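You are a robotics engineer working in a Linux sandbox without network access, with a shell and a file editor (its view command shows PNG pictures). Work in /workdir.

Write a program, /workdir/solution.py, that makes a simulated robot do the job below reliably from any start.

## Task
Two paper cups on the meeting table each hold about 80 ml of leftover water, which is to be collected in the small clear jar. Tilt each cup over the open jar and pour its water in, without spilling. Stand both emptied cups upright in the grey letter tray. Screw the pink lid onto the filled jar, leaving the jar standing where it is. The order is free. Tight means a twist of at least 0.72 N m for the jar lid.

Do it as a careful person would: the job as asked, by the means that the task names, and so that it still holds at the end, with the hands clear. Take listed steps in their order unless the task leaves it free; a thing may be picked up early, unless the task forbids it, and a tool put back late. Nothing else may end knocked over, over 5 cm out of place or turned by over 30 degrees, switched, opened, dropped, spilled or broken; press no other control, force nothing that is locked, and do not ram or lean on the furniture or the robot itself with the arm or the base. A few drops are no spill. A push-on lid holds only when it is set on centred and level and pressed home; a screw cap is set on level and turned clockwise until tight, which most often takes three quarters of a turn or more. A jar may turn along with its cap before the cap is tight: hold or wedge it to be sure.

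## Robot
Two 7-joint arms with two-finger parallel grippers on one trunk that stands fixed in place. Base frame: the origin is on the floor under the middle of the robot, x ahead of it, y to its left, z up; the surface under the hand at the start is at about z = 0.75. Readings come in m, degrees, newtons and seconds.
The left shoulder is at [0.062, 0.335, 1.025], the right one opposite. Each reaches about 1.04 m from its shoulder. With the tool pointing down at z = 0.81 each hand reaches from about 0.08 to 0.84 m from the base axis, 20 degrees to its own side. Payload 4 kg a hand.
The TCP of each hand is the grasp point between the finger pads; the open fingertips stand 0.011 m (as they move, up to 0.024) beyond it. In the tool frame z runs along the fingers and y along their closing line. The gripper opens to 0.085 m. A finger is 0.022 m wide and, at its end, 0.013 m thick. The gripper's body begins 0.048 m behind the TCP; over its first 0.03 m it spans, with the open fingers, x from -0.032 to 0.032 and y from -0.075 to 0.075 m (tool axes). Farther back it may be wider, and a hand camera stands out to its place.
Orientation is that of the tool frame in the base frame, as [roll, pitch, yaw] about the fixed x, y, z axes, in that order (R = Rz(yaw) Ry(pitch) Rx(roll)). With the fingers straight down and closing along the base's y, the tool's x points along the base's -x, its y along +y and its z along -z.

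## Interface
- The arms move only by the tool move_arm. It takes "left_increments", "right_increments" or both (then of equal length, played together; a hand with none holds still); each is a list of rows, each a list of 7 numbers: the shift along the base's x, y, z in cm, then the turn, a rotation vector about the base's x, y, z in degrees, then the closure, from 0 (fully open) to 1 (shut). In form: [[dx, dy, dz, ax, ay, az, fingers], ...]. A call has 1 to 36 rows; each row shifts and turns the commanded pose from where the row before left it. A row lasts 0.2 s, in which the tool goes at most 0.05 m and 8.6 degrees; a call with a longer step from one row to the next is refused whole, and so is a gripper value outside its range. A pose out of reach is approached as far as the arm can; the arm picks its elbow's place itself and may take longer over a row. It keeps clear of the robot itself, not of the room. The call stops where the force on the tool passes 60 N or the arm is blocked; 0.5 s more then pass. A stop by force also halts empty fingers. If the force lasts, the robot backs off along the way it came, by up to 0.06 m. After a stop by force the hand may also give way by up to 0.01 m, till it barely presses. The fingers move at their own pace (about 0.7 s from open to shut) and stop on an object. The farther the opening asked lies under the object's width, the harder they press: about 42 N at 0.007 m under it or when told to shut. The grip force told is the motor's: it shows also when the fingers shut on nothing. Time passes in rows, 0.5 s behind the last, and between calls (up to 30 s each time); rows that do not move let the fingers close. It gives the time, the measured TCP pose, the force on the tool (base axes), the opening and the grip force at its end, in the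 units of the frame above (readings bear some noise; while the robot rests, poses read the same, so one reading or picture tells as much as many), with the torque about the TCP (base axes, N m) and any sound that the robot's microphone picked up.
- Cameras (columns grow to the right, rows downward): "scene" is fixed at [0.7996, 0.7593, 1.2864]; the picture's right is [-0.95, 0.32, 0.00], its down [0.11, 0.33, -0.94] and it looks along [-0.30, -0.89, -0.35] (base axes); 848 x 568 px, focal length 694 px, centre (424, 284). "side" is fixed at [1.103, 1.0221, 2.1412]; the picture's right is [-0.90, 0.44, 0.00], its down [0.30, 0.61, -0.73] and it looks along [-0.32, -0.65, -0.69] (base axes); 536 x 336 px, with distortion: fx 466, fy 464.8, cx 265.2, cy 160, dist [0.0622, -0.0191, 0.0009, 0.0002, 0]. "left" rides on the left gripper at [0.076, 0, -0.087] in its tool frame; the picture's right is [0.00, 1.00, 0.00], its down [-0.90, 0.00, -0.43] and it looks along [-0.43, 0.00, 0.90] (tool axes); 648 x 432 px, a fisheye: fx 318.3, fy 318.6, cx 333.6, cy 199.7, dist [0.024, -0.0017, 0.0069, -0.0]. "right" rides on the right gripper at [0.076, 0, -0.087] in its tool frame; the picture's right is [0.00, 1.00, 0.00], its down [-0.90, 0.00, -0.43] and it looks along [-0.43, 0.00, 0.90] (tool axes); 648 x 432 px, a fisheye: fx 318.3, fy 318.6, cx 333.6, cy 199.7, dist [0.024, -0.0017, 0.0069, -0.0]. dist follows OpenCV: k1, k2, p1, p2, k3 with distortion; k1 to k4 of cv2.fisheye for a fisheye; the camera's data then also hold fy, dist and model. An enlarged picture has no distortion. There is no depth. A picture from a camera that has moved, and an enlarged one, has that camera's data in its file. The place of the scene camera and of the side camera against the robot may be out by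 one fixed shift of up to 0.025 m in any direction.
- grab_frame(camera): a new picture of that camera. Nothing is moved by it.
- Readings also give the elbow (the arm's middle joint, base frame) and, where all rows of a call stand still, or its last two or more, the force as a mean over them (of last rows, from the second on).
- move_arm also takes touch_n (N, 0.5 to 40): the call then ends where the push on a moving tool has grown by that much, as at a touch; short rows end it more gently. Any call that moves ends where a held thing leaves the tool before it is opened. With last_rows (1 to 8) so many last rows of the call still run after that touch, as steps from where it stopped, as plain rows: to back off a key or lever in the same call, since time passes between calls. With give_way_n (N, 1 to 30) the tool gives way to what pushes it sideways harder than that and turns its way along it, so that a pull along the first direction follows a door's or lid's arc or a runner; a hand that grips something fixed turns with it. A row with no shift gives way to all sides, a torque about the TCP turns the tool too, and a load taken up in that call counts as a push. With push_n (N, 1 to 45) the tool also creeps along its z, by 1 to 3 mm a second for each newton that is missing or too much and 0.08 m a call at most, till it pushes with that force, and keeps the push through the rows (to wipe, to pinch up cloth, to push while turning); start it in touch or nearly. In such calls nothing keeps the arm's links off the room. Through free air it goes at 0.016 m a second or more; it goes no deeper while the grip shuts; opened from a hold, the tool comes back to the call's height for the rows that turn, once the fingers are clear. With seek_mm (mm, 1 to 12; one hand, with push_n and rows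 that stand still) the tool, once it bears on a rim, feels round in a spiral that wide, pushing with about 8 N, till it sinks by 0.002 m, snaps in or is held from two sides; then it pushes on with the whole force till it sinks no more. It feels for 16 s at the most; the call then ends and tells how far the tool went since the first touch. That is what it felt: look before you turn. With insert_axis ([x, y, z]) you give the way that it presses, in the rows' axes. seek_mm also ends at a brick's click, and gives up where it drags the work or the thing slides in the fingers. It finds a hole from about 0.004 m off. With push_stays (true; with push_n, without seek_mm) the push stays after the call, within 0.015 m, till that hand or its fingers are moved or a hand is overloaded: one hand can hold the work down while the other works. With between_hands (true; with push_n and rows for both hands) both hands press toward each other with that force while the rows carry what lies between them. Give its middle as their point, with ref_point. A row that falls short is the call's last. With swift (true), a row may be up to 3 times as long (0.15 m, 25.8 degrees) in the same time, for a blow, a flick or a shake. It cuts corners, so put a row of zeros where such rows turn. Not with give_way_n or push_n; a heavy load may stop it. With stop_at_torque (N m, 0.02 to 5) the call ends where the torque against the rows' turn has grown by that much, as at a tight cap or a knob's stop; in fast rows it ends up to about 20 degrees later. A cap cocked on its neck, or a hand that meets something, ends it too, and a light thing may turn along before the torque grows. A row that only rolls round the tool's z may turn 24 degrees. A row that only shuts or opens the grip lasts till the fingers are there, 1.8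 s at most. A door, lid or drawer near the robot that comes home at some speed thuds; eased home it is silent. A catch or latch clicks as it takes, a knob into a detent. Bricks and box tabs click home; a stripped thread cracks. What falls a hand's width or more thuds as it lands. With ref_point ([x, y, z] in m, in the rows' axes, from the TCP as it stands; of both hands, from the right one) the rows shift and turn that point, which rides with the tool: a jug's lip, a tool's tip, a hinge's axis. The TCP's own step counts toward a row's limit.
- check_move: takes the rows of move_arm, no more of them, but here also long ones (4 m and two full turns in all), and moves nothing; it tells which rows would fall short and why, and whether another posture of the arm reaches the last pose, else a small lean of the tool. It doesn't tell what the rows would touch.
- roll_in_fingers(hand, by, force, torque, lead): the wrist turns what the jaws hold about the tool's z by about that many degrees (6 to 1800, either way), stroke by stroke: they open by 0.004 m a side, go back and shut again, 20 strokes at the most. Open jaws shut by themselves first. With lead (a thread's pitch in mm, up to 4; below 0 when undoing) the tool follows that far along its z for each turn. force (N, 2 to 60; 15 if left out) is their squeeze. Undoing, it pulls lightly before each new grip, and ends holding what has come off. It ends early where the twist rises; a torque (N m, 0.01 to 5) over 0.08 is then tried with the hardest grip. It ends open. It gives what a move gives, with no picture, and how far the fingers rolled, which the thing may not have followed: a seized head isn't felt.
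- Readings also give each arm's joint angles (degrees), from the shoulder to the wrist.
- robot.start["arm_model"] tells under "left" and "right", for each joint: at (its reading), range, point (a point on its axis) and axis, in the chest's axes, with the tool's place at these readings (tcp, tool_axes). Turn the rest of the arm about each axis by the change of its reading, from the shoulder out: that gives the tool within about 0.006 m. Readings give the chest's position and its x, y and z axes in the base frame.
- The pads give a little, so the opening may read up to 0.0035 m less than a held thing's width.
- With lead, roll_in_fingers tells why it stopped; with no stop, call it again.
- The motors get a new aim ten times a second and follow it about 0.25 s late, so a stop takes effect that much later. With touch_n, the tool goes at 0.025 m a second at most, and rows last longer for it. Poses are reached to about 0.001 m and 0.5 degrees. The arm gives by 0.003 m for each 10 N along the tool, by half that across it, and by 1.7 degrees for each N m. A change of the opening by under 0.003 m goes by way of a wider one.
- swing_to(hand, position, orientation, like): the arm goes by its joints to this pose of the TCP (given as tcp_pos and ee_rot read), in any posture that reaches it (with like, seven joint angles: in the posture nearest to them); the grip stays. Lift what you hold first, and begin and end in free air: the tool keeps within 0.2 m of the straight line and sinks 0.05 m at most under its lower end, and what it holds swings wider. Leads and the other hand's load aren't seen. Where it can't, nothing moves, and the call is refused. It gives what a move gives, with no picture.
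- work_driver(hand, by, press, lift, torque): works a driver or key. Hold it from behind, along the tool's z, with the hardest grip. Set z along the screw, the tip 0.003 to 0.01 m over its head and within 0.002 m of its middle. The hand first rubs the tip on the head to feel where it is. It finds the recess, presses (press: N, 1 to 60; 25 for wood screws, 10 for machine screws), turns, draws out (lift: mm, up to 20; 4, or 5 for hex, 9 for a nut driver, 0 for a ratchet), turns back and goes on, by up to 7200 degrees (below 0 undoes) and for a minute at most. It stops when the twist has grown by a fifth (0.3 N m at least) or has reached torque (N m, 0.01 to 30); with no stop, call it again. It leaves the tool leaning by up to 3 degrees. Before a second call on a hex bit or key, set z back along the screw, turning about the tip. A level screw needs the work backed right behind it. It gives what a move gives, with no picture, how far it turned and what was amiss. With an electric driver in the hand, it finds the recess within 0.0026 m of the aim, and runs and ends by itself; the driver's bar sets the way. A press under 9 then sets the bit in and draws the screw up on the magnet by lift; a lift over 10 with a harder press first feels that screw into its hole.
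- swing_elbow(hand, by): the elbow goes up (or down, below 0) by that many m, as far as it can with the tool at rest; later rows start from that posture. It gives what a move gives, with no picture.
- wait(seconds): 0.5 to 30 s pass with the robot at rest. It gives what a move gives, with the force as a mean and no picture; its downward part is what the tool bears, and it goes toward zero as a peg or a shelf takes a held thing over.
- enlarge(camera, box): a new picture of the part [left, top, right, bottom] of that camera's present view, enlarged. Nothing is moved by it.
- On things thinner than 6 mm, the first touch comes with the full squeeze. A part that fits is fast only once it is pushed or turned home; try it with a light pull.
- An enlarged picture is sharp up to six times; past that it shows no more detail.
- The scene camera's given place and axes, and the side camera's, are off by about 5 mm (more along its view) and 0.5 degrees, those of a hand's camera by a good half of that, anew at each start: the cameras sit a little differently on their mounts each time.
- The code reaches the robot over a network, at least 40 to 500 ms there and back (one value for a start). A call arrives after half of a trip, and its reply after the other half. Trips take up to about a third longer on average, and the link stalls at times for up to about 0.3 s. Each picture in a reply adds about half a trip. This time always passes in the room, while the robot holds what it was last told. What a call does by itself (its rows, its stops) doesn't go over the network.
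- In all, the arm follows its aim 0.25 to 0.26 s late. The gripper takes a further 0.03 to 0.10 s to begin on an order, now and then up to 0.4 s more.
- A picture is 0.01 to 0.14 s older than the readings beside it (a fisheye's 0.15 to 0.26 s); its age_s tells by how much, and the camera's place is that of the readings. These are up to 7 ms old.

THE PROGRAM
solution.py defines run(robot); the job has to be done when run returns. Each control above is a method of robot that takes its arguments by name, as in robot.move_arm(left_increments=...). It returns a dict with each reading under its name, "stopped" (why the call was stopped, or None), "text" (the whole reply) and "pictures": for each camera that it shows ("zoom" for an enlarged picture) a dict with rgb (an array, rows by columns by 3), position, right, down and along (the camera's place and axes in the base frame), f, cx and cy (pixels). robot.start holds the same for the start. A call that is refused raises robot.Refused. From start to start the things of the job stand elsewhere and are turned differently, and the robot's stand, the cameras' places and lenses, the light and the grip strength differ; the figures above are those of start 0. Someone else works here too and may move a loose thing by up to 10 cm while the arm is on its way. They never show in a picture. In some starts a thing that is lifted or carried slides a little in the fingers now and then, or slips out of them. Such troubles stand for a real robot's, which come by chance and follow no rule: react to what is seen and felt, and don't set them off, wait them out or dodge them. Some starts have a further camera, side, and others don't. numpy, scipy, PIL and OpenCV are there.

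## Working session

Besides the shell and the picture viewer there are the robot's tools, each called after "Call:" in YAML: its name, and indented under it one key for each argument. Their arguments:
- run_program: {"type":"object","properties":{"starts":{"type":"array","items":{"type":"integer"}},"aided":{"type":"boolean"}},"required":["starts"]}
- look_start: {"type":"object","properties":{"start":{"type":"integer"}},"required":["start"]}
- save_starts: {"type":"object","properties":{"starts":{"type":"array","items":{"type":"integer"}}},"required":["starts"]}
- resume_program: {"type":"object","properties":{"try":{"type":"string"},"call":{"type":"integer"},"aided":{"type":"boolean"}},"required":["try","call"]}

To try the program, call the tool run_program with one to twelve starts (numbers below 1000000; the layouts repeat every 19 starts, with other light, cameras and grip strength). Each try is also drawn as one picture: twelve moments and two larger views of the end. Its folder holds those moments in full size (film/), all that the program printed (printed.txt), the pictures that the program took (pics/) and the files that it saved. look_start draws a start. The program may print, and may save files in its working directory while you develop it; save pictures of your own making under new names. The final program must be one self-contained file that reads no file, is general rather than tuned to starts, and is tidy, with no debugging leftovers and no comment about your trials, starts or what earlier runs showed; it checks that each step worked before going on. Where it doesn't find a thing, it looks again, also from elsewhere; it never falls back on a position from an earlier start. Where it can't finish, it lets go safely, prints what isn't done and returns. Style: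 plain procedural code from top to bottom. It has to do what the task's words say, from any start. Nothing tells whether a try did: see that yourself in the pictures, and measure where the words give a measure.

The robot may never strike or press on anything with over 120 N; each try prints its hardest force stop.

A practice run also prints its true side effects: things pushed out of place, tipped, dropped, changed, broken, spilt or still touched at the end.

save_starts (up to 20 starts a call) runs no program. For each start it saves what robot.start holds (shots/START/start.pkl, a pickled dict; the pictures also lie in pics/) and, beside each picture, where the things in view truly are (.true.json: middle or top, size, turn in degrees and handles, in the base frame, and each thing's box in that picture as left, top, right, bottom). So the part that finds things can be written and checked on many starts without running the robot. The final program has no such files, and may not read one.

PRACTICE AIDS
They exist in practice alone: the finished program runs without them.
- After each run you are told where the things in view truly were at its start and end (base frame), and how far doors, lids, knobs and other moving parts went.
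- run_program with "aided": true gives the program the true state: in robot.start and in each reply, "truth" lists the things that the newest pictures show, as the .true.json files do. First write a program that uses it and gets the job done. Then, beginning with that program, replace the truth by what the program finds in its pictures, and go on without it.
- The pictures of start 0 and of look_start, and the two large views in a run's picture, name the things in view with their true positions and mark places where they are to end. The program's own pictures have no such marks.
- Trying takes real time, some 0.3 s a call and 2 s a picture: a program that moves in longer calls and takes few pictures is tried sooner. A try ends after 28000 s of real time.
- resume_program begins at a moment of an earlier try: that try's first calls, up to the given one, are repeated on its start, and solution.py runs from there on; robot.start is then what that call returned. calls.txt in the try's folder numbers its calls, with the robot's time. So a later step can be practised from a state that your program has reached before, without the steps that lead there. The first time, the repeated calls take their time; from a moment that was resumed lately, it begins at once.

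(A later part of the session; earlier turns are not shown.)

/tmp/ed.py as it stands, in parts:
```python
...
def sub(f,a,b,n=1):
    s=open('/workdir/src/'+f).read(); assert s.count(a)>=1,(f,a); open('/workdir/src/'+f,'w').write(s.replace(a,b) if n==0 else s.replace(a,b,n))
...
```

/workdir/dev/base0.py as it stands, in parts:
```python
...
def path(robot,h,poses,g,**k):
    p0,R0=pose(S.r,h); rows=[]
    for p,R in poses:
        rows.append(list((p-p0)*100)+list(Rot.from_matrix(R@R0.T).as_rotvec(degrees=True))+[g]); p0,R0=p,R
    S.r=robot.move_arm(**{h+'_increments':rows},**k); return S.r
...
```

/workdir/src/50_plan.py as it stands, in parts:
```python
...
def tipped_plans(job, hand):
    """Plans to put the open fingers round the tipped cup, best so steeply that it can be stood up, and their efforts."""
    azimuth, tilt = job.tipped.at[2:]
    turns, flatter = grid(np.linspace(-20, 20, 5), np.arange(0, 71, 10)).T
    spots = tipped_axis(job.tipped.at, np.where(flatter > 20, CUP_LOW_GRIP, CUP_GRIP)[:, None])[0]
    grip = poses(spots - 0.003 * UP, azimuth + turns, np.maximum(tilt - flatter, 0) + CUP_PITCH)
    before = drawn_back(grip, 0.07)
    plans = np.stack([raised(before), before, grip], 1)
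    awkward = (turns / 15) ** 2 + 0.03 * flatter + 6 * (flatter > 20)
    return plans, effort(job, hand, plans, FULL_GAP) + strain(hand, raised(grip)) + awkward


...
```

```bash
cd /workdir && cat src/80_cups.py src/85_lid.py src/90_run.py
```

```text
# ---------------------------------------------------------------- taking and leaving things

def reach_round(job, hand, thing):
    """Put the open fingers round a cup or the jar, looking at it from above and from close by."""
    for _ in range(6):
        plans, efforts = grip_plans(job, hand, thing)
        plan = plans[choose(job, hand, plans, efforts)]
        if as_planned(job, hand, thing):
            move(job, hand, plan[1], speed=0.025)
            if stays(job, hand, thing):
                grip = grip_poses(job, thing, plan[2, 3])
                move(job, hand, [grip + 0.7 * (plan[1] - plan[2]), grip], speed=0.012)
                return
    raise RuntimeError(f"the {thing.name} wasn't found in one place for long enough")


def leave(job, hand, thing):
    """Draw the open fingers back from a standing thing, starting low enough that a cup's rim can't hang on them."""
    pose = job.pose[hand]
    for height in floor_height(job, thing.at) + CUP_FREE - np.array([0, 0.012]):
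        try_move(job, hand, at_height(pose, height), speed=0.004, touch_n=5)
        move(job, hand, shifted(job.pose[hand], 0.075, 0.035), speed=0.008)
        if thing is job.jar or track(job, thing, look(job, hand)):
            return


def withdraw(job, hand):
    """Open the fingers, draw them back from a cup or jar that stands between them, and go up."""
    pose, steep = job.pose[hand], job.pose[hand][4] > 60
    job.held.pop(hand, None)
    set_gap(job, hand, LID_LOOSE if steep else FULL_GAP)
    if not steep and pose[2] < TABLE + CUP_HEIGHT + 0.015 and not pose[5]:
        for thing in round_things(job, [job.lid]):
            if length(thing.at - pose[:2]) < 0.05:
                leave(job, hand, thing)
    move(job, hand, raised(job.pose[hand], LID_TRAVEL if steep else TRAVEL), speed=0.02)
    if steep:
        set_gap(job, hand, FULL_GAP)


def set_down(job, hand, lowest):
    """Lower what a hand holds toward a pose until it touches, and let it go."""
    try_move(job, hand, lowest, speed=0.0015, touch_n=1.5)
    withdraw(job, hand)


# ---------------------------------------------------------------- the cups

def cup_hold(job, hand):
    """How the cup sits in the fingers: the middle of its rim and its axis, in the tool frame.

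    The cup tapers, so the grip goes slack where it has ridden up, and is then tightened.
    """
    for _ in range(4):
        force = job.now[hand + "_gripper_force"]
        hold, fit = find_held_cup(look(job, hand), upright_hold(), min(CUP_GIVE * force, CUP_SQUEEZE))
        if force > CUP_SLACK or fit < 0.4:
            break
        set_gap(job, hand, job.gap[hand] - 0.0032)
    need(gripping(job, hand), "the cup has slipped from the fingers")
    return hold if fit > 0.25 else upright_hold()


def slid(hold, before, most):
    """Whether the rim or the foot of a held cup is more than so far from where it was."""
    shift, turn = hold - before
    return max(length(shift), length(shift - CUP_HEIGHT * turn)) > most


def pour_hold(job, hand):
    """How the cup sits in the fingers, which for pouring must be well away from its lip."""
    hold = cup_hold(job, hand)
    need(not slid(hold, upright_hold(), 0.018), "the cup has slid in the fingers")
    return hold


def pinch_cup(job, hand, cup):
    """Close the fingers lightly on a cup."""
    for gap in CUP_GAP - np.array([0, 0.0015, 0.003, 0.0045]):
        set_gap(job, hand, gap)
        if job.now[hand + "_gripper_force"] > CUP_FIRM:
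            break
    need(gripping(job, hand), "the fingers shut beside the cup")
    job.held[hand] = cup


def pick_cup(job, hand, cup):
    """Grip a cup and lift it a little. If it slides in the fingers, it is set down and gripped anew."""
    for _ in range(4):
        reach_round(job, hand, cup)
        grip = job.pose[hand]
        pinch_cup(job, hand, cup)
        try_move(job, hand, shifted(grip, up=0.025), speed=0.008)
        if gripping(job, hand) and not slid(cup_hold(job, hand), upright_hold(), 0.012):
            return
        set_down(job, hand, shifted(grip, up=-0.02))
    raise RuntimeError("the cup keeps sliding in the fingers")


def weight(job, hand):
    job.now = job.robot.wait(seconds=2.0)
    return -job.now[hand + "_mean force"][2]


def tilt_cup(job, hand, azimuth, side):
    """Tilt the cup over the jar's mouth until it is past level, and back. Gives the weight that it lost."""
    before = weight(job, hand)
    if not stays(job, hand, job.jar):
        return None
    move(job, hand, pour_poses(job.jar.at, azimuth, side, pour_hold(job, hand))[1:3], speed=0.01, spin=4)
    path = pour_poses(job.jar.at, azimuth, side, pour_hold(job, hand))
    trouble = try_move(job, hand, path[2:], speed=0.005, spin=2.2)
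    job.now = job.robot.wait(seconds=2.5)
    move(job, hand, path[side * path[:, 5] < side * job.pose[hand][5] + 1][:0:-1], spin=4)
    need(not trouble, f"the {hand} arm stopped while pouring: {trouble}")
    return before - weight(job, hand)


def pour(job, hand, cup):
    """Empty the held cup into the jar. If it hasn't got clearly lighter, it is tilted once more."""
    tilts = 0
    for _ in range(6):
        plans, efforts = pour_plans(job, hand, cup, pour_hold(job, hand))
        plan = plans[choose(job, hand, plans, efforts)]
        azimuth, side, hold = plan[1, 3], np.sign(plan[1, 5]), pour_hold(job, hand)
        move(job, hand, plan[1], spin=5)
        if as_planned(job, hand, job.jar):
            move(job, hand, pour_poses(job.jar.at, azimuth, side, hold)[1], speed=0.02)
            lost = tilt_cup(job, hand, azimuth, side)
            tilts += lost is not None
            cup.full = lost is None or lost < 0.35 and tilts < 2
        move(job, hand, plan[1::-1])
        if not cup.full:
            print(f"A cup is poured out: it got {lost:.2f} N lighter.")
            return
    raise RuntimeError("the cup couldn't be brought over the jar")


def stand_cup(job, hand, cup, near=None):
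    """Stand the held cup in the tray, or else on the table near a point, and see that it stands."""
    bumps = []
    for play in np.linspace(0.008, 0.036, 8):
        hold = cup_hold(job, hand)
        if near is None:
            plans, efforts, spots = tray_plans(job, hand, cup, hold)
            efforts += room_for_next(job, cup, spots)
        else:
            plans, efforts, spots = table_plans(job, hand, cup, hold, near)
        efforts += sum(5 * np.exp(-length((plans[:, 2] - bump) * [1, 1, 0, 0.002, 0.002, 0]) / 0.04) for bump in bumps)
        best = choose(job, hand, plans, efforts)
        spot, azimuth, lean = spots[best], plans[best, 2, 3], plans[best, 2, 4] - upright_pitch(hold)
        if not as_planned(job, hand):
            continue
        move(job, hand, shifted(plans[best, 1], up=TRAY_WALL - 0.01), speed=0.025)
        latest = cup_hold(job, hand)
        if slid(latest, hold, play):
            continue
        stand = stand_poses(spot, azimuth, lean, latest)
        if try_move(job, hand, [hover_poses(stand), shifted(stand, up=0.008)], speed=0.005, spin=2.5, touch_n=3):
            bumps.append(plans[best, 2])
            continue
        latest = cup_hold(job, hand)
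        if slid(latest, hold, play):
            continue
        cup.at = spot[:2]
        set_down(job, hand, shifted(stand_poses(spot, azimuth, lean, latest), up=-0.035))
        as_planned(job, hand, cup, *(other for other in job.cups if stored(job, other)))
        return
    raise RuntimeError("no free place was found for the cup")


def put_cup(job, hand, cup):
    """Stand the held cup in the tray if it is empty and the hand reaches there, else near the jar."""
    to_tray = not cup.full and np.isfinite(tray_plans(job, hand, cup, cup_hold(job, hand))[1].min())
    stand_cup(job, hand, cup, None if to_tray else job.jar.at)


def clear_cup(job, cup):
    """Take a cup as far on its way, over the jar to the tray, as one hand can."""
    locate(job, cup, job.jar, job.tray)
    hand = best_hand(job, cup)
    cup.tries[hand] += 1
    if not job.inspected:
        inspect_tray(job, hand)
    pick_cup(job, hand, cup)
    if cup.full and np.isfinite(pour_plans(job, hand, cup, upright_hold())[1].min()):
        pour(job, hand, cup)
    put_cup(job, hand, cup)
    park(job, hand)


def reach_tipped(job, hand):
    """Put the open fingers round the tipped cup, looking at it from above and from close by."""
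    for _ in range(4):
        best = choose(job, hand, *tipped_plans(job, hand))
        if tipped_stays(job, hand):
            move(job, hand, tipped_plans(job, hand)[0][best, 1], speed=0.02)
            if tipped_stays(job, hand):
                try_move(job, hand, tipped_plans(job, hand)[0][best, 1:], speed=0.005, touch_n=5)
                return
    raise RuntimeError("the tipped cup wasn't found in one place for long enough")


def lay_cup(job, hand, pitch):
    """Lay the held cup on its side, with the hand at this pitch."""
    plans, efforts = lay_plans(job, hand, pitch)
    lay = plans[choose(job, hand, plans, efforts), 1]
    move(job, hand, shifted(lay, up=0.06), speed=0.025)
    try_move(job, hand, lay, speed=0.005, touch_n=2)
    job.held.pop(hand).at = None
    set_gap(job, hand, FULL_GAP)
    move(job, hand, drawn_back(job.pose[hand], 0.05), speed=0.008)


def recover_cup(job, cup):
    """Find a lost empty cup, and stand it up if it has tipped over. Where the arm can't, it first lays it nearer."""
    job.tipped.at = None
    survey(job, [cup, job.tipped], enough=any)
    if cup.at is not None:
        return
    locate(job, job.tipped, job.jar, job.tray)
    hand = min(HANDS, key=lambda hand: tipped_plans(job, hand)[1].min() + cup.tries[hand])
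    cup.tries[hand] += 1
    reach_tipped(job, hand)
    pinch_cup(job, hand, cup)
    cup.at, pitch_upright = job.tipped.at[:2], job.pose[hand][4] - job.tipped.at[3]
    move(job, hand, raised(job.pose[hand]), speed=0.012)
    if pitch_upright > -10:
        put_cup(job, hand, cup)
    else:
        lay_cup(job, hand, CUP_LYING + pitch_upright)
    park(job, hand)


# ---------------------------------------------------------------- the lid

def lid_hold(job, hand, view):
    """Where the middle of the held lid's lower edge is, in the tool frame."""
    foot, fit = find_lid(view, view["tcp"] - LID_GRIP * UP)
    need(gripping(job, hand), "the lid has slipped from the fingers")
    need(fit > 0.5, "the lid sits badly in the fingers")
    return (foot - view["tcp"]) @ view["axes"]


def over_lid(job, hand):
    """Bring a hand over the lid's place. Gives the pose of the grip there."""
    plans, efforts = lid_plans(job, hand, job.lid.pitch)
    return plans[choose(job, hand, plans, efforts, LID_TRAVEL), 1]


def lay_lid(job, hand):
    """Put the held lid back where it lay."""
    grip = over_lid(job, hand)
    need(gripping(job, hand), "the lid has slipped from the fingers")
    move(job, hand, shifted(grip, up=0.03), speed=0.025)
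    set_down(job, hand, shifted(grip, up=-0.003))


def turn_lid_over(job, giver, offset):
    """Pass the held lid to the other hand, which takes it by its closed side and lays it down again."""
    taker, side = OTHER[giver], SIDE[giver]
    pitch = min(LID_PITCHES, key=lambda pitch: lid_plans(job, taker, pitch)[1].min() + 0.04 * (90 - pitch))
    need(np.isfinite(lid_plans(job, taker, pitch)[1].min()), "the lid lies upside down where only one hand reaches it")
    offer = poses(HANDOVER, -side * job.lid.pitch, 0, -side * 90)
    offer[:3] -= frames(offer) @ offset
    take = shifted(poses(HANDOVER, side * 90, pitch - 89), grip_height(pitch) - LID_HEIGHT)
    travel(job, giver, offer)
    need(gripping(job, giver), "the lid has slipped from the fingers")
    travel(job, taker, shifted(take, 0.1))
    move(job, taker, take, speed=0.008, touch_n=5)
    set_gap(job, taker, 0.0)
    need(gripping(job, taker), "the fingers shut beside the lid")
    job.held[taker], job.lid.pitch = job.held.pop(giver), pitch
    set_gap(job, giver, FULL_GAP)
    move(job, giver, shifted(offer, 0.1), speed=0.012)
    park(job, giver)
    lay_lid(job, taker)
    park(job, taker)


def pick_lid(job, hand, pitch):
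    """Grip the lid from above and lift it a little. If it lay upside down, it is turned over and gripped anew."""
    for _ in range(6):
        job.lid.pitch = pitch
        grip = over_lid(job, hand)
        if not as_planned(job, hand, job.lid):
            continue
        move(job, hand, shifted(np.r_[job.lid.at, grip[2:]], up=0.04), speed=0.025)
        if not stays(job, hand, job.lid):
            continue
        grip[:2] = job.lid.at
        move(job, hand, [shifted(grip, up=0.025), grip], speed=0.008)
        set_gap(job, hand, 0.0)
        need(gripping(job, hand), "the fingers shut beside the lid")
        job.held[hand] = job.lid
        move(job, hand, shifted(grip, up=0.03), speed=0.012)
        view = look(job, hand)
        offset = lid_hold(job, hand, view)
        if not hollow_side_up(view, view["tcp"] + view["axes"] @ offset):
            return
        turn_lid_over(job, hand, offset)
    raise RuntimeError("the lid wasn't found in one place for long enough")


def hold_jar(job, hand):
    reach_round(job, hand, job.jar)
    need(stays(job, hand, job.jar), "the jar isn't between the fingers")
    move(job, hand, grip_poses(job, job.jar, job.pose[hand][3]))
    set_gap(job, hand, 0.0)
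    need(gripping(job, hand), "the fingers shut beside the jar")
    job.held[hand] = job.jar


def grip_on_jar(job, hand):
    """See how the lid lies on the jar between the loose fingers, and grip it so. Gives its lower edge's middle."""
    foot, fit = find_lid(look(job, hand), at(job.jar.at, LID_SEATED))
    job.capped = fit > 0.5 and foot[2] < TABLE + LID_SEATED + 0.004
    job.jar.fit = capped_fit if job.capped else jar_fit
    job.held[hand] = job.lid
    need(fit > 0.5, "the lid has fallen off the jar")
    move(job, hand, poses(foot + grip_height(job.pose[hand][4]) * UP, *job.pose[hand][3:5]))
    set_gap(job, hand, 0.0)
    need(gripping(job, hand), "the fingers have lost the lid")
    return foot


def seat_lid(job, hand, azimuth, pitch):
    """Set the held lid over the jar's neck, down to the thread, and loosen the fingers so that it settles."""
    travel(job, hand, poses(at(job.jar.at, 0.155), azimuth, pitch), LID_TRAVEL)
    view = look(job, hand)
    offset = lid_hold(job, hand, view)
    jar, fit = find_round(jar_fit, [view], job.jar.at + square(0.015, 0.002), 0.002)
    aim = (jar if fit > 0.2 else job.jar.at) - (view["tcp"] - job.pose[hand][:3])[:2]
    move(job, hand, turn_poses(aim, JAR_HEIGHT + 0.008, azimuth, pitch, offset), speed=0.012)
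    try_move(job, hand, turn_poses(aim, LID_SEATED - 0.004, azimuth, pitch, offset), speed=0.0015, touch_n=5)
    tcp, axes = measured(job, hand)
    if (tcp + axes @ offset)[2] > TABLE + LID_SEATED + 0.002:
        still = rows_for(job, hand, job.pose[hand][None])
        job.now = job.robot.move_arm(**still, push_n=8, seek_mm=5, insert_axis=[0, 0, -1])
        job.aim[hand] = measured(job, hand)
        job.pose[hand] = np.r_[job.aim[hand][0], job.pose[hand][3:]]
    set_gap(job, hand, LID_LOOSE)
    move(job, hand, shifted(job.pose[hand], up=0.004))


def screw_lid(job, hand, foot, turns, pitch):
    """Turn the seated lid clockwise until it is tight: stroke by stroke, and in small steps once it resists."""
    turned, resisted, twist = 0.0, None, 0.0

    def on_thread(start, stop, press):
        way = np.linspace(start, stop, int(abs(stop - start) / 6) + 2)
        sunk = press + THREAD_LEAD * (turned + (start - way).clip(0)) / 360
        return poses(foot + (grip_height(pitch) - sunk[:, None]) * UP, way, pitch)

    while twist < TIGHT and turned < 1100 and (resisted is None or turned < resisted + 90):
        start = job.pose[hand][3]
        if start - turns[-1] < 5:
            set_gap(job, hand, LID_LOOSE)
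            move(job, hand, on_thread(start, turns[0], 0))
            set_gap(job, hand, 0.0)
            need(gripping(job, hand), "the fingers have lost the lid")
            continue
        if resisted is not None:
            move(job, hand, on_thread(start, start - 5, 0.001))
        elif try_move(job, hand, on_thread(start, turns[-1], 0.0015), spin=6, stop_at_torque=0.4):
            resisted = turned + start - job.pose[hand][3]
        turned += start - job.pose[hand][3]
        twist = job.now[hand + "_moment"][2]
        if resisted is None and twist > 0.4:
            resisted = turned
        elif resisted is not None and turned > resisted + 40 and twist < 0.25:
            resisted = None
    need(twist > TIGHT_ENOUGH, "the lid doesn't get tight")
    print(f"The lid is tight: it took a twist of {twist:.2f} N m after {turned:.0f} degrees.")


def close_jar(job):
    """Hold the jar with one hand and screw the lid on with the other."""
    locate(job, job.jar, *([] if job.capped else [job.lid]))
    hand, pitch = best_for_lid(job)
    holder = OTHER[hand]
    job.lid.tries.append((hand, pitch))
    if not job.capped:
        pick_lid(job, hand, pitch)
    aside = at(job.jar.at, LID_TRAVEL) + 0.22 * heading(job.edge[0] + 90 * SIDE[hand])
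    travel(job, hand, poses(aside, bearing(aside - SHOULDER[hand]), pitch), LID_TRAVEL)
    hold_jar(job, holder)

    turns = stroke(job, hand, pitch, job.pose[holder])
    while len(turns) > 4:
        plan = poses(at(job.jar.at, LID_SEATED + LID_GRIP), turns, pitch)
        if in_reach(job, hand, np.vstack([raised(plan[0], LID_TRAVEL), plan])):
            break
        turns = turns[2:-2]
    need(len(turns) > 4, "there is no room to turn the lid")
    for _ in range(4):
        if job.capped:
            spot = at(job.jar.at, LID_SEATED + grip_height(pitch) + 0.004)
            travel(job, hand, poses(spot, turns[0], pitch), LID_TRAVEL)
        else:
            seat_lid(job, hand, turns[0], pitch)
        foot = grip_on_jar(job, hand)
        if job.capped:
            break
    need(job.capped, "the lid doesn't go over the jar's neck")
    screw_lid(job, hand, foot, turns, pitch)

    withdraw(job, hand)
    job.closed = stays(job, hand, job.jar)
    park(job, hand)
    withdraw(job, holder)
    park(job, holder)


# ---------------------------------------------------------------- the job

def new_job(robot):
    """What is known of the robot and the things; a thing's place is None while it is missing."""
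    def thing(name, fit, sign, radius, height, **more):
        return SimpleNamespace(name=name, at=None, fit=fit, sign=sign, sure=0.5, step=0.007, radius=radius,
                               height=height, **more)

    pink, tan = ("pink", 0.04, 25, 0.05), ("tan", 0.05, 9, 0.08)
    return SimpleNamespace(
        robot=robot, now=robot.start, pose={}, aim={}, held={}, gap=dict.fromkeys(HANDS, FULL_GAP),
        mount=dict.fromkeys(HANDS, (CAMERA_MOUNT, 0.2)), edge=(0.0, 0.0), inspected=False, capped=False, closed=False,
        cups=[thing("cup", cup_fit, tan, CUP_RIM, CUP_HEIGHT, grip=(CUP_GRIP, CUP_PITCH, CUP_AHEAD),
                    full=True, tries=dict.fromkeys(HANDS, 0)) for _ in range(2)],
        jar=thing("jar", jar_fit, pink, JAR_RADIUS, JAR_HEIGHT, grip=(JAR_GRIP, JAR_PITCH, JAR_AHEAD)),
        lid=thing("lid", lid_fit, pink, LID_RADIUS, LID_HEIGHT, pitch=90, tries=[]),
        tray=SimpleNamespace(name="tray", at=None, sure=0.4, step=0.02),
        tipped=SimpleNamespace(name="tipped cup", at=None, sign=tan, sure=0.5, step=0.014))


def begin(job):
    """Bring both hands up, with the cameras on top, and find the things."""
    for hand in HANDS:
        look(job, hand)
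    for hand in HANDS * 2:
        if hand not in job.pose:
            swing(job, hand, poses(np.array([0.45, 0.36 * SIDE[hand], 1.2]), 0, 90))
    need(len(job.pose) == 2, "an arm can't be brought into its posture")
    survey(job, [job.jar, job.lid, *job.cups, job.tray], least=3)


def put_away(job, hand):
    """Put down what a hand holds, or note that it is lost, and bring the hand out of the way."""
    thing = job.held.get(hand)
    if thing is None or thing is job.jar or thing is job.lid and job.capped:
        withdraw(job, hand)
    elif thing is job.lid and gripping(job, hand):
        lay_lid(job, hand)
    elif thing is not job.lid and attempt(job, cup_hold, hand):
        stand_cup(job, hand, thing, job.pose[hand][:2])
    else:
        thing.at = job.pose[hand][:2]
        withdraw(job, hand)
        thing.at = None
    park(job, hand)


def let_go(job):
    """Empty and clear both hands; one that steadies the jar goes last. At worst a load is set down where it is."""
    for hand in sorted(job.pose, key=lambda hand: job.held.get(hand) is job.jar):
        if not any(attempt(job, put_away, hand) for _ in range(3)) and hand in job.held:
            thing = job.held[hand]
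            thing.at = job.pose[hand][:2]
            attempt(job, set_down, hand, unrolled(at_height(job.pose[hand], 0.02)))
            thing.at = None


def remoteness(job, cup):
    return np.inf if cup.at is None or job.jar.at is None else length(cup.at - job.jar.at)


def run(robot):
    job = new_job(robot)
    if attempt(job, begin):
        for cup in sorted(job.cups, key=lambda cup: remoteness(job, cup)) * 2:
            for _ in range(5):
                step = recover_cup if cup.at is None and not cup.full else clear_cup
                if not stored(job, cup) and not attempt(job, step, cup):
                    let_go(job)
        for _ in range(8):
            if not job.closed and not attempt(job, close_jar):
                let_go(job)
    undone = ["a cup isn't emptied into the jar" for cup in job.cups if cup.full]
    undone += ["a cup doesn't stand in the tray" for cup in job.cups if not stored(job, cup)]
    undone += [] if job.closed else ["the lid isn't tight on the jar"]
    print("Not done: " + "; ".join(undone) if undone else "The job is done.")
```

```bash
cd /workdir && python - <<'E'
import sys
sys.path[:0]=['dev']
from ed import *
sub('src/50_plan.py','"""Plans to put the open fingers round the tipped cup, best so steeply that it can be stood up, and their efforts."""','"""Plans to put the open fingers round the tipped cup, if possible steeply enough to stand it up, with efforts."""')
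E
cat dev/ed.py; cat dev/chaos3.py; cat dev/tip.sh; ./build.sh final; awk 'length>120' solution.py
```

```text
import re
def sub(f,a,b,n=1):
    s=open('/workdir/src/'+f).read(); assert s.count(a)>=1,(f,a); open('/workdir/src/'+f,'w').write(s.replace(a,b) if n==0 else s.replace(a,b,n))
def fun(f,name,new):
    s=open('/workdir/src/'+f).read()+'\n\n'; m=re.search(r'^def '+name+r'\(.*?\n\n\n',s,flags=re.S|re.M); assert m,(f,name)
    s=s[:m.start()]+(new.strip('\n')+'\n\n\n' if new else '')+s[m.end():]; open('/workdir/src/'+f,'w').write(s.rstrip('\n')+'\n')

# ---- fault injection (development only): push emptied cups over, to practise standing them up
_rng = np.random.default_rng()
def _push_over(job, cup, spread):
    for _ in range(30):
        hand = HANDS[_rng.integers(2)]
        az = bearing(at(cup.at, 0) - SHOULDER[hand]) + _rng.uniform(-spread, spread)
        end = poses(at(cup.at, 0.098) + 0.012 * heading(az), az, 14)
        plan = np.array([[raised(shifted(end, 0.11)), shifted(end, 0.11), end]])
        if np.isfinite(effort(job, hand, plan, 0.01, [cup])[0]): break
    else:
        print('The chaos finds no way'); return False
    choose(job, hand, plan, np.zeros(1))
    set_gap(job, hand, 0.0)
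    move(job, hand, plan[0, 1], speed=0.02)
    try_move(job, hand, plan[0, 2], speed=0.012)
    move(job, hand, raised(shifted(job.pose[hand], 0.02)), speed=0.02)
    set_gap(job, hand, FULL_GAP)
    park(job, hand)
    print('The chaos pushed at', job.now['t'], cup.at.round(3), round(az))
    cup.at = None
    return True
def _work(job, cup):
    fails = 0
    for n in range(7):
        step = recover_cup if cup.at is None and not cup.full else clear_cup
        if not stored(job, cup) and not attempt(job, step, cup):
            let_go(job); fails += 1
            if fails > 2: break
    print('The cup is', 'stored' if stored(job, cup) else 'LOST', job.now['t'])
    return stored(job, cup)
_ft = find_tipped
def find_tipped(*a):
    r = _ft(*a); print('   tipped', r[0].round(3), round(r[1], 2), [(np.round(o['centre'], 3), o.get('tilt')) for o in _truth[0] or [] if 'cup' in o['name'] and o.get('tilt', 0) > 5]); return r
_wrap('pinch_cup', lambda job, a, r: print(job.now['t'], 'pinch', job.pose[a[0]].round(3), job.now[a[0] + '_finger_gap'], job.now[a[0] + '_gripper_force']))
def run(robot):
    job = new_job(robot)
    begin(job)
    first, second = sorted(job.cups, key=lambda cup: remoteness(job, cup))
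    _work(job, first)
    for _ in range(2):
        if stored(job, first) and attempt(job, _push_over, first, 35): _work(job, first)
    if not stored(job, first): return
    try:
        hand = best_hand(job, second)
        pick_cup(job, hand, second); pour(job, hand, second); stand_cup(job, hand, second, second.at); park(job, hand)
        _push_over(job, second, 120)
    except Exception as e:
        print('The chaos failed', e); let_go(job)
    _work(job, second)
def room_for_next(job, cup, spots): return 25 * length(spots[:, :2])
for d in "$@"; do echo == $d; awk '/chaos pushed/{p=1} /A cup is poured/{p=0} /^The cup is/{print;p=0} p' $d/trace.txt | grep -vE "^search|as_planned|survey done|MOVED|true " | sed -E 's/the force on the tool changed by as much as was asked; the c?o?/touch/; s/\(array\(//g; s/ +/ /g' | awk '/ hold /{if(h++>0)next} !/ hold /{h=0} {print}' | cut -c1-130 | uniq; done
1462 solution.py
    """Plans to put the open fingers round the tipped cup, best so steeply that it can be stood up, and their efforts."""Traceback (most recent call last):
  File "<stdin>", line 4, in <module>
  File "/workdir/dev/ed.py", line 3, in sub
    s=open('/workdir/src/'+f).read(); assert s.count(a)>=1,(f,a); open('/workdir/src/'+f,'w').write(s.replace(a,b) if n==0 else s.replace(a,b,n))
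      ~~~~^^^^^^^^^^^^^^^^^^^
FileNotFoundError: [Errno 2] No such file or directory: '/workdir/src/src/50_plan.py'
```

```bash
cd /workdir && python - <<'E'
import sys
sys.path[:0]=['dev']
from ed import *
sub('50_plan.py','"""Plans to put the open fingers round the tipped cup, best so steeply that it can be stood up, and their efforts."""','"""Plans to put the open fingers round the tipped cup, and their efforts. Only a steep grip can stand it up."""')
E
./build.sh final; awk 'length>120' solution.py; ./build.sh; cat dev/chaos3.py >> solution.py
```

```text
1462 solution.py
1548 solution.py
```

Call:
run_program:
  starts: [100,103,106,109,112,115]
  aided: true

```text
start 100: the program ran to its end; ended at 212 s after 106 calls; force stops 0; side effects: cup tipped; picture: runs/032_start100/film.png
truly, at the start (base frame, m): paper cup middle [0.887, 0.24, 0.806], turned -132.0 degrees; plastic jar middle [0.801, -0.172, 0.796], turned 102.0 degrees; letter tray top [1.084, -0.12, 0.754], turned -74.0 degrees; paper cup middle [0.695, -0.345, 0.806], turned -6.0 degrees
truly, at the end (base frame, m): paper cup middle [0.887, 0.24, 0.806], turned -132.0 degrees; plastic jar middle [0.801, -0.172, 0.796], turned 102.0 degrees; letter tray top [1.084, -0.12, 0.754], turned -74.0 degrees; paper cup middle [1.07, -0.076, 0.791], turned 119.0 degrees
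truly, parts that move: cable box lid turns from 0 (shut) to 105 (open) degrees: -0 at the start, -0 to -0 on the way, -0 at the end
A cup is poured out: it got 0.87 N lighter.
The cup is stored 167.1
The chaos pushed at 191.0 [ 0.995 -0.133] 34
Trouble: the left arm finds no way
Trouble: the left arm finds no way
Trouble: the left arm finds no way
The cup is LOST 212.3

start 103: the program ran to its end; ended at 292 s after 137 calls; force stops 0; side effects: cup tipped; spilled 26 ml or g; something was spilt; picture: runs/032_start103/film.png
truly, at the start (base frame, m): paper cup middle [0.604, 0.142, 0.806], turned -137.0 degrees; plastic jar middle [0.466, -0.259, 0.796], turned -58.0 degrees; letter tray top [0.907, -0.326, 0.754], turned -146.0 degrees; paper cup middle [0.411, -0.474, 0.806], turned -165.0 degrees; jar lid middle [0.37, -0.2, 0.757], turned -90.0 degrees
truly, at the end (base frame, m): paper cup middle [0.604, 0.142, 0.806], turned -137.0 degrees; plastic jar middle [0.466, -0.259, 0.796], turned -59.0 degrees; letter tray top [0.907, -0.326, 0.754], turned -146.0 degrees; paper cup middle [0.539, -0.301, 0.786], turned -40.0 degrees
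truly, parts that move: cable box lid turns from 0 (shut) to 105 (open) degrees: -0 at the start, -0 to -0 on the way, -0 at the end; shavings drawer slides from 0 (shut) to 55 (open) mm: 0 at the start, 0 to 0 on the way, 0 at the end
Trouble: the left arm stopped while pouring: stopped in row 24 (left hand): the held thing left the tool; the commanded pose is now the measured one
Trouble: the cup has slipped from the fingers
Trouble: the cup is nowhere to be seen
Trouble: the cup is nowhere to be seen
The cup is LOST 291.9

start 106: the program ran to its end; ended at 227 s after 105 calls; force stops 0; side effects: cup tipped; picture: runs/032_start106/film.png
truly, at the start (base frame, m): paper cup middle [0.675, 0.185, 0.806], turned 55.0 degrees; plastic jar middle [0.65, -0.176, 0.796], turned -91.0 degrees; letter tray top [1.034, 0.148, 0.754], turned 69.0 degrees; paper cup middle [0.787, -0.311, 0.806], turned 137.0 degrees; jar lid middle [0.62, -0.05, 0.757], turned -90.0 degrees
truly, at the end (base frame, m): paper cup middle [0.675, 0.185, 0.806], turned 55.0 degrees; plastic jar middle [0.65, -0.176, 0.796], turned -91.0 degrees; letter tray top [1.031, 0.148, 0.754], turned 68.0 degrees; paper cup middle [0.979, 0.179, 0.791], turned 123.0 degrees
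truly, parts that move: cable box lid turns from 0 (shut) to 105 (open) degrees: -0 at the start, -0 to -0 on the way, -0 at the end
A cup is poured out: it got 0.82 N lighter.
The cup is stored 172.4
The chaos pushed at 203.8 [0.904 0.127] 22
Trouble: the left arm finds no way
Trouble: the left arm finds no way
Trouble: the left arm finds no way
The cup is LOST 226.8

start 109: the program ran to its end; ended at 251 s after 104 calls; force stops 0; side effects: cup tipped; picture: runs/032_start109/film.png
truly, at the start (base frame, m): paper cup middle [0.684, 0.421, 0.806], turned 45.0 degrees; plastic jar middle [0.782, -0.081, 0.796], turned -163.0 degrees; letter tray top [0.972, 0.029, 0.754], turned -179.0 degrees; paper cup middle [0.615, -0.402, 0.806], turned -34.0 degrees; jar lid middle [0.62, -0.05, 0.757], turned -90.0 degrees
truly, at the end (base frame, m): paper cup middle [0.684, 0.421, 0.806], turned 45.0 degrees; plastic jar middle [0.782, -0.081, 0.796], turned -163.0 degrees; letter tray top [0.972, 0.029, 0.754], turned -179.0 degrees; paper cup middle [0.995, 0.084, 0.79], turned -37.0 degrees
truly, parts that move: cable box lid turns from 0 (shut) to 105 (open) degrees: -0 at the start, -0 to -0 on the way, -0 at the end; side chair seat turns from 0 (shut) to 360 (open) degrees: -0 at the start, -0 to -0 on the way, -0 at the end
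A cup is poured out: it got 0.69 N lighter.
The cup is stored 181.3
The chaos pushed at 224.1 [0.901 0.052] 16
Trouble: the left arm finds no way
Trouble: the left arm finds no way
Trouble: the left arm finds no way
The cup is LOST 250.9

start 112: the program ran to its end; ended at 260 s after 117 calls; force stops 0; side effects: cup tipped; picture: runs/032_start112/film.png
truly, at the start (base frame, m): paper cup middle [0.35, 0.214, 0.806], turned -73.0 degrees; plastic jar middle [0.522, -0.273, 0.796], turned -8.0 degrees; letter tray top [0.976, -0.093, 0.754], turned -145.0 degrees; paper cup middle [0.468, -0.391, 0.806], turned -110.0 degrees; jar lid middle [0.42, -0.15, 0.757], turned -90.0 degrees
truly, at the end (base frame, m): paper cup middle [0.35, 0.214, 0.806], turned -73.0 degrees; plastic jar middle [0.522, -0.273, 0.796], turned -8.0 degrees; letter tray top [0.976, -0.093, 0.754], turned -145.0 degrees; paper cup middle [0.979, -0.112, 0.791], turned 42.0 degrees
truly, parts that move: cable box lid turns from 0 (shut) to 105 (open) degrees: -0 at the start, -0 to -0 on the way, -0 at the end
A cup is poured out: it got 0.88 N lighter.
The cup is stored 176.0
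The chaos pushed at 200.8 [ 0.896 -0.036] 36
The cup is stored 200.8
The chaos pushed at 232.6 [ 0.941 -0.008] -24
Trouble: the left arm finds no way
Trouble: the left arm finds no way
Trouble: the left arm finds no way
The cup is LOST 259.8

start 115: the program ran to its end; ended at 249 s after 115 calls; force stops 0; side effects: cup tipped; picture: runs/032_start115/film.png
truly, at the start (base frame, m): paper cup middle [0.669, 0.31, 0.806], turned -21.0 degrees; plastic jar middle [0.695, 0.09, 0.796], turned 178.0 degrees; letter tray top [0.983, 0.031, 0.754], turned 105.0 degrees; paper cup middle [0.631, -0.433, 0.806], turned 147.0 degrees; jar lid middle [0.57, -0.1, 0.757], turned -90.0 degrees
truly, at the end (base frame, m): paper cup middle [0.966, 0.013, 0.791], turned 25.0 degrees; plastic jar middle [0.695, 0.09, 0.796], turned 178.0 degrees; letter tray top [0.983, 0.031, 0.754], turned 105.0 degrees; paper cup middle [0.631, -0.433, 0.806], turned 147.0 degrees
truly, parts that move: cable box lid turns from 0 (shut) to 105 (open) degrees: -0 at the start, -0 to -0 on the way, -0 at the end
A cup is poured out: it got 0.58 N lighter.
The cup is stored 172.9
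The chaos pushed at 198.1 [0.871 0.056] 41
The cup is stored 198.1
The chaos pushed at 223.4 [0.923 0.101] -46
Trouble: the left arm finds no way
Trouble: the left arm finds no way
Trouble: the left arm finds no way
The cup is LOST 249.2
```

```bash
cd /workdir && cut -c1-220 runs/032_start103/trace.txt | head -80; ls runs | grep start103; ls runs/032_start103
```

```text
search jar [ 0.465 -0.257] 0.91
search lid [ 0.368 -0.197] 0.9
search cup [0.607 0.141] 0.67
search cup [ 0.417 -0.473] 0.56
search tray [  0.919  -0.332 213.517] 0.63
66.5 survey done
found [('jar', array([ 0.465, -0.257])), ('cup', array([0.607, 0.141])), ('cup', array([ 0.417, -0.473])), ('tray', array([  0.919,  -0.332, 213.517])), ('lid', array([ 0.368, -0.197]))] [0.1830125  0.24795757]
tray True [  0.9105  -0.3267 214.3678]
81.6 plan left [  0.42  -0.47   0.81 -54.26  14.     0.  ] effort 0.1 best 0.1
81.6 as_planned True [('cup', array([ 0.4127, -0.4745]))]
91.4 pinch [  0.411  -0.473   0.814 -54.255  14.      0.   ] 0.0697 6.2
93.4 hold left [ 2.3 -0.3 -2.5] lean 13.0 fit 0.63 grip 0.0697 5.6
      true (array([ 4. , -0.4, -9.6]), 0) pitch/roll [14.  0.]
93.4 hold left [ 2.2 -0.2 -2.5] lean 13.1 fit 0.62 grip 0.0697 5.6
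      true (array([ 4. , -0.4, -9.6]), 0) pitch/roll [14.  0.]
103.8 plan left [  0.5   -0.25   0.91 -73.76  13.12 112.34] effort 0.2 best 0.2
103.8 hold left [ 2.3 -0.  -2.2] lean 13.1 fit 0.56 grip 0.0697 6.0
      true (array([ 3.7, -0.3, -8.7]), 1) pitch/roll [13.  0.]
107.9 as_planned True [('jar', array([ 0.4669, -0.2606]))]
114.4 hold left [ 2.  -0.1 -2.3] lean 13.0 fit 0.55 grip 0.0697 6.0
      true (array([  3.6,   0.1, -10.1]), 40) pitch/roll [13. 41.]
117.8 hold left [ 2.2 -0.5 -2.4] lean 12.8 fit 0.52 grip 0.0697 5.9
      true (array([ 3.6,  0.1, -9.2]), 54) pitch/roll [13. 56.]
123.8 STOP left stopped in row 24 (left hand): the held thing left the tool; the commanded pose is now the [  0.516  -0.255   0.903 -74.047  12.818  95.097] [-0.1, 0.3, -0.3]
Trouble: the left arm stopped while pouring: stopped in row 24 (left hand): the held thing left the tool; the commanded pose is now the measured one
Trouble: the cup has slipped from the fingers
search cup [0.949 0.634] 0.35
search cup [1.086 0.744] 0.37
search cup [1.086 0.744] 0.37
search cup [1.086 0.744] 0.37
search cup [1.086 0.744] 0.37
search cup [1.082 0.805] 0.38
search cup [1.082 0.805] 0.38
212.6 survey done
Trouble: the cup is nowhere to be seen
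search cup [0.949 0.635] 0.35
search cup [1.094 0.747] 0.37
search cup [1.094 0.747] 0.37
search cup [1.094 0.747] 0.37
search cup [1.09  0.789] 0.39
search cup [1.09  0.789] 0.39
search cup [1.09  0.789] 0.39
286.3 survey done
Trouble: the cup is nowhere to be seen
The cup is LOST 291.9
016_start103
017_start103
020_start103
032_start103
calls.txt
film
film.png
moves.txt
pics
printed.txt
solution.py
trace.txt
views.pkl
```

View /workdir/runs/032_start103/film.png

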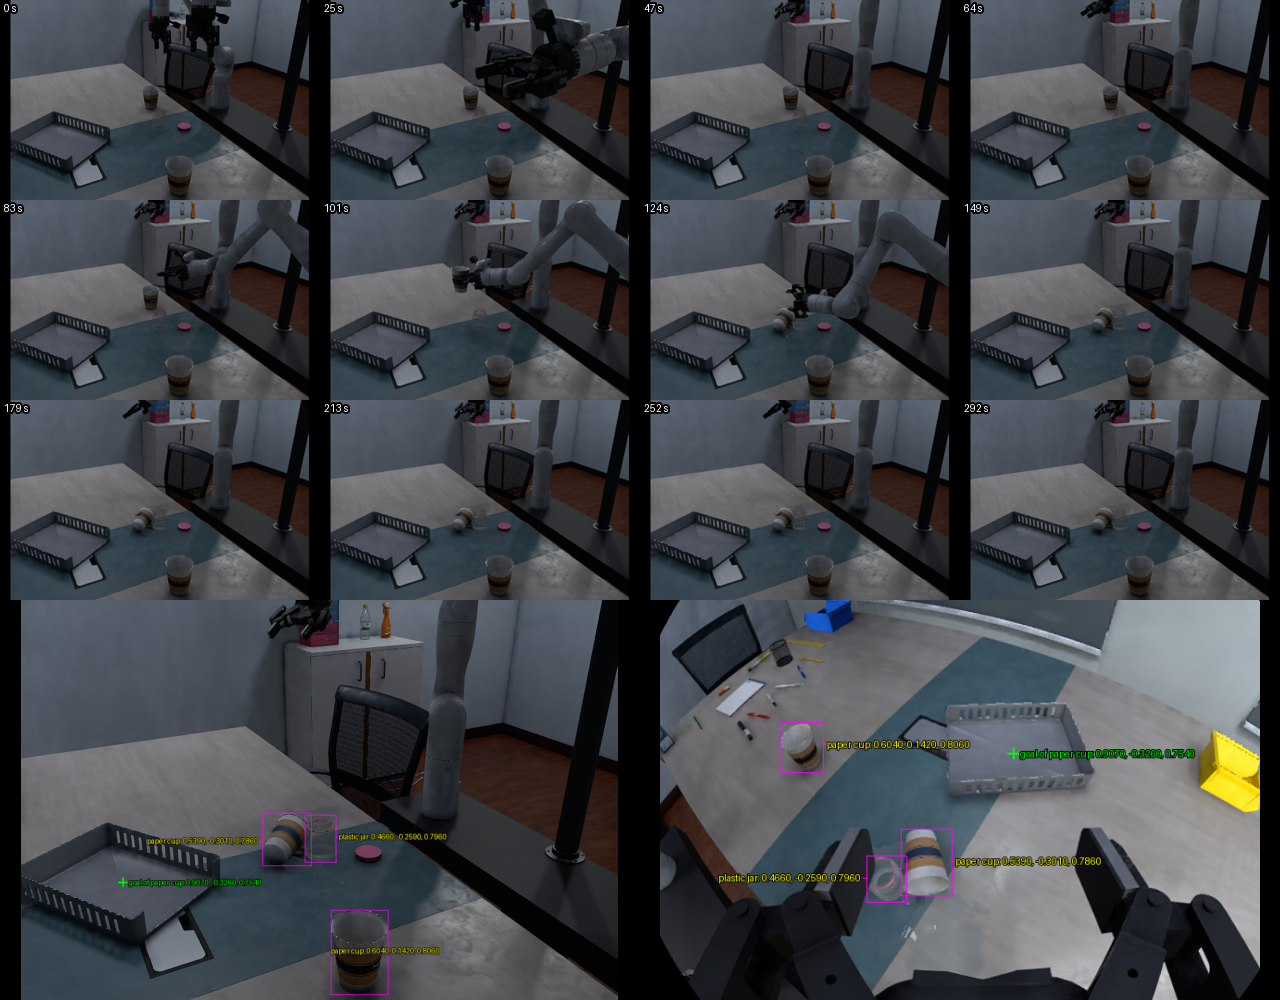

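```bash
cd /workdir && for d in runs/016_start103 runs/017_start103 runs/020_start103; do echo == $d; grep -E "STOP|Trouble|poured|tight|done|pinch" $d/trace.txt $d/printed.txt 2>/dev/null | cut -d: -f2- | cut -c1-170 | head -14; done
```

```text
== runs/016_start103
78.8 survey done
183.3 STOP left stopped in row 9 (left hand): the force on the tool changed by as much as was asked; the c [  0.871  -0.248   0.823 -38.007  21.581   0.   ] [0.9, 1.1, -0
Trouble: the cup sits badly in the fingers
Trouble: no free place was found for the cup
Trouble: no free place was found for the cup
Trouble: no free place was found for the cup
491.6 STOP right stopped in row 16 (right hand): the force on the tool changed by as much as was asked; the [ 0.582  0.086  0.835  6.185 15.625  0.   ] [-0.6, 0.2, 0.0]
598.7 STOP right stopped in row 10 (right hand): the force on the tool changed by as much as was asked; the [ 0.977 -0.385  0.823  0.487 29.     0.   ] [0.2, -0.4, 0.9]
689.0 STOP right stopped in row 16 (right hand): the force on the tool changed by as much as was asked; the [  0.466  -0.26    0.856 160.5    90.      0.   ] [-0.2, -0.3,
706.0 STOP right stopped in row 19 (right hand): the torque grew by the amount asked; the commanded pose is [  0.466  -0.261   0.854 -90.3    90.      0.   ] [0.5, 0.1, -
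The job is done.
done 760.8
Trouble: the cup sits badly in the fingers
Trouble: no free place was found for the cup
== runs/017_start103
67.1 survey done
175.1 STOP left stopped in row 11 (left hand): the force on the tool changed by as much as was asked; the  [  0.87   -0.246   0.822 -37.78   21.126   0.   ] [-0.7, 0.2, 0
Trouble: the cup has slid in the fingers
251.1 STOP right stopped in row 10 (right hand): the force on the tool changed by as much as was asked; the [ 0.6    0.143  0.838  6.486 13.605  0.   ] [-0.1, 0.3, -0.6]
377.7 STOP right stopped in row 12 (right hand): the force on the tool changed by as much as was asked; the [ 0.968 -0.384  0.822  0.581 25.504  0.   ] [-0.9, -1.0, 0.4]
465.6 STOP right stopped in row 10 (right hand): the force on the tool changed by as much as was asked; the [  0.465  -0.26    0.864 160.5    90.      0.   ] [-0.2, 0.5, 
486.4 STOP right stopped in row 20 (right hand): the torque grew by the amount asked; the commanded pose is [  0.467  -0.261   0.854 -90.9    90.      0.   ] [2.0, 1.2, -
The job is done.
done 539.6
Trouble: the cup has slid in the fingers
The job is done.
done 539.6
== runs/020_start103
67.7 survey done
180.0 STOP left stopped in row 7 (left hand): the force on the tool changed by as much as was asked; the c [  0.849  -0.253   0.822 -38.013  20.727   0.   ] [0.4, -0.4, -
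311.0 STOP right stopped in row 10 (right hand): the force on the tool changed by as much as was asked; the [ 0.991 -0.366  0.822 12.7   27.589  0.   ] [0.1, 1.0, 0.6]
398.0 STOP right stopped in row 10 (right hand): the force on the tool changed by as much as was asked; the [  0.462  -0.258   0.864 160.4    90.      0.   ] [0.6, 0.4, 0
420.6 STOP right stopped in row 19 (right hand): the torque grew by the amount asked; the commanded pose is [  0.466  -0.26    0.853 -91.8    90.      0.   ] [0.8, 1.1, 0
The job is done.
done 474.4
The job is done.
done 474.4
```

```bash
cd /workdir && grep -l "left the tool" runs/*/trace.txt runs/*/printed.txt runs/*/calls.txt 2>/dev/null | cut -d/ -f2 | sort -u | tr '\n' ' '; echo; grep -h "while pouring" runs/*/printed.txt | sort | uniq -c; grep -l "while pouring" runs/*/printed.txt
```

```text
003_start9 012_start19 012_start28 016_start109 018_start121 019_start135 021_start138 022_start13 029_start196 030_start0 030_start9 031_start2 031_start3 032_start103 
      1 Trouble: the left arm stopped while pouring: stopped in row 24 (left hand): the held thing left the tool; the commanded pose is now the measured one
runs/032_start103/printed.txt
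```

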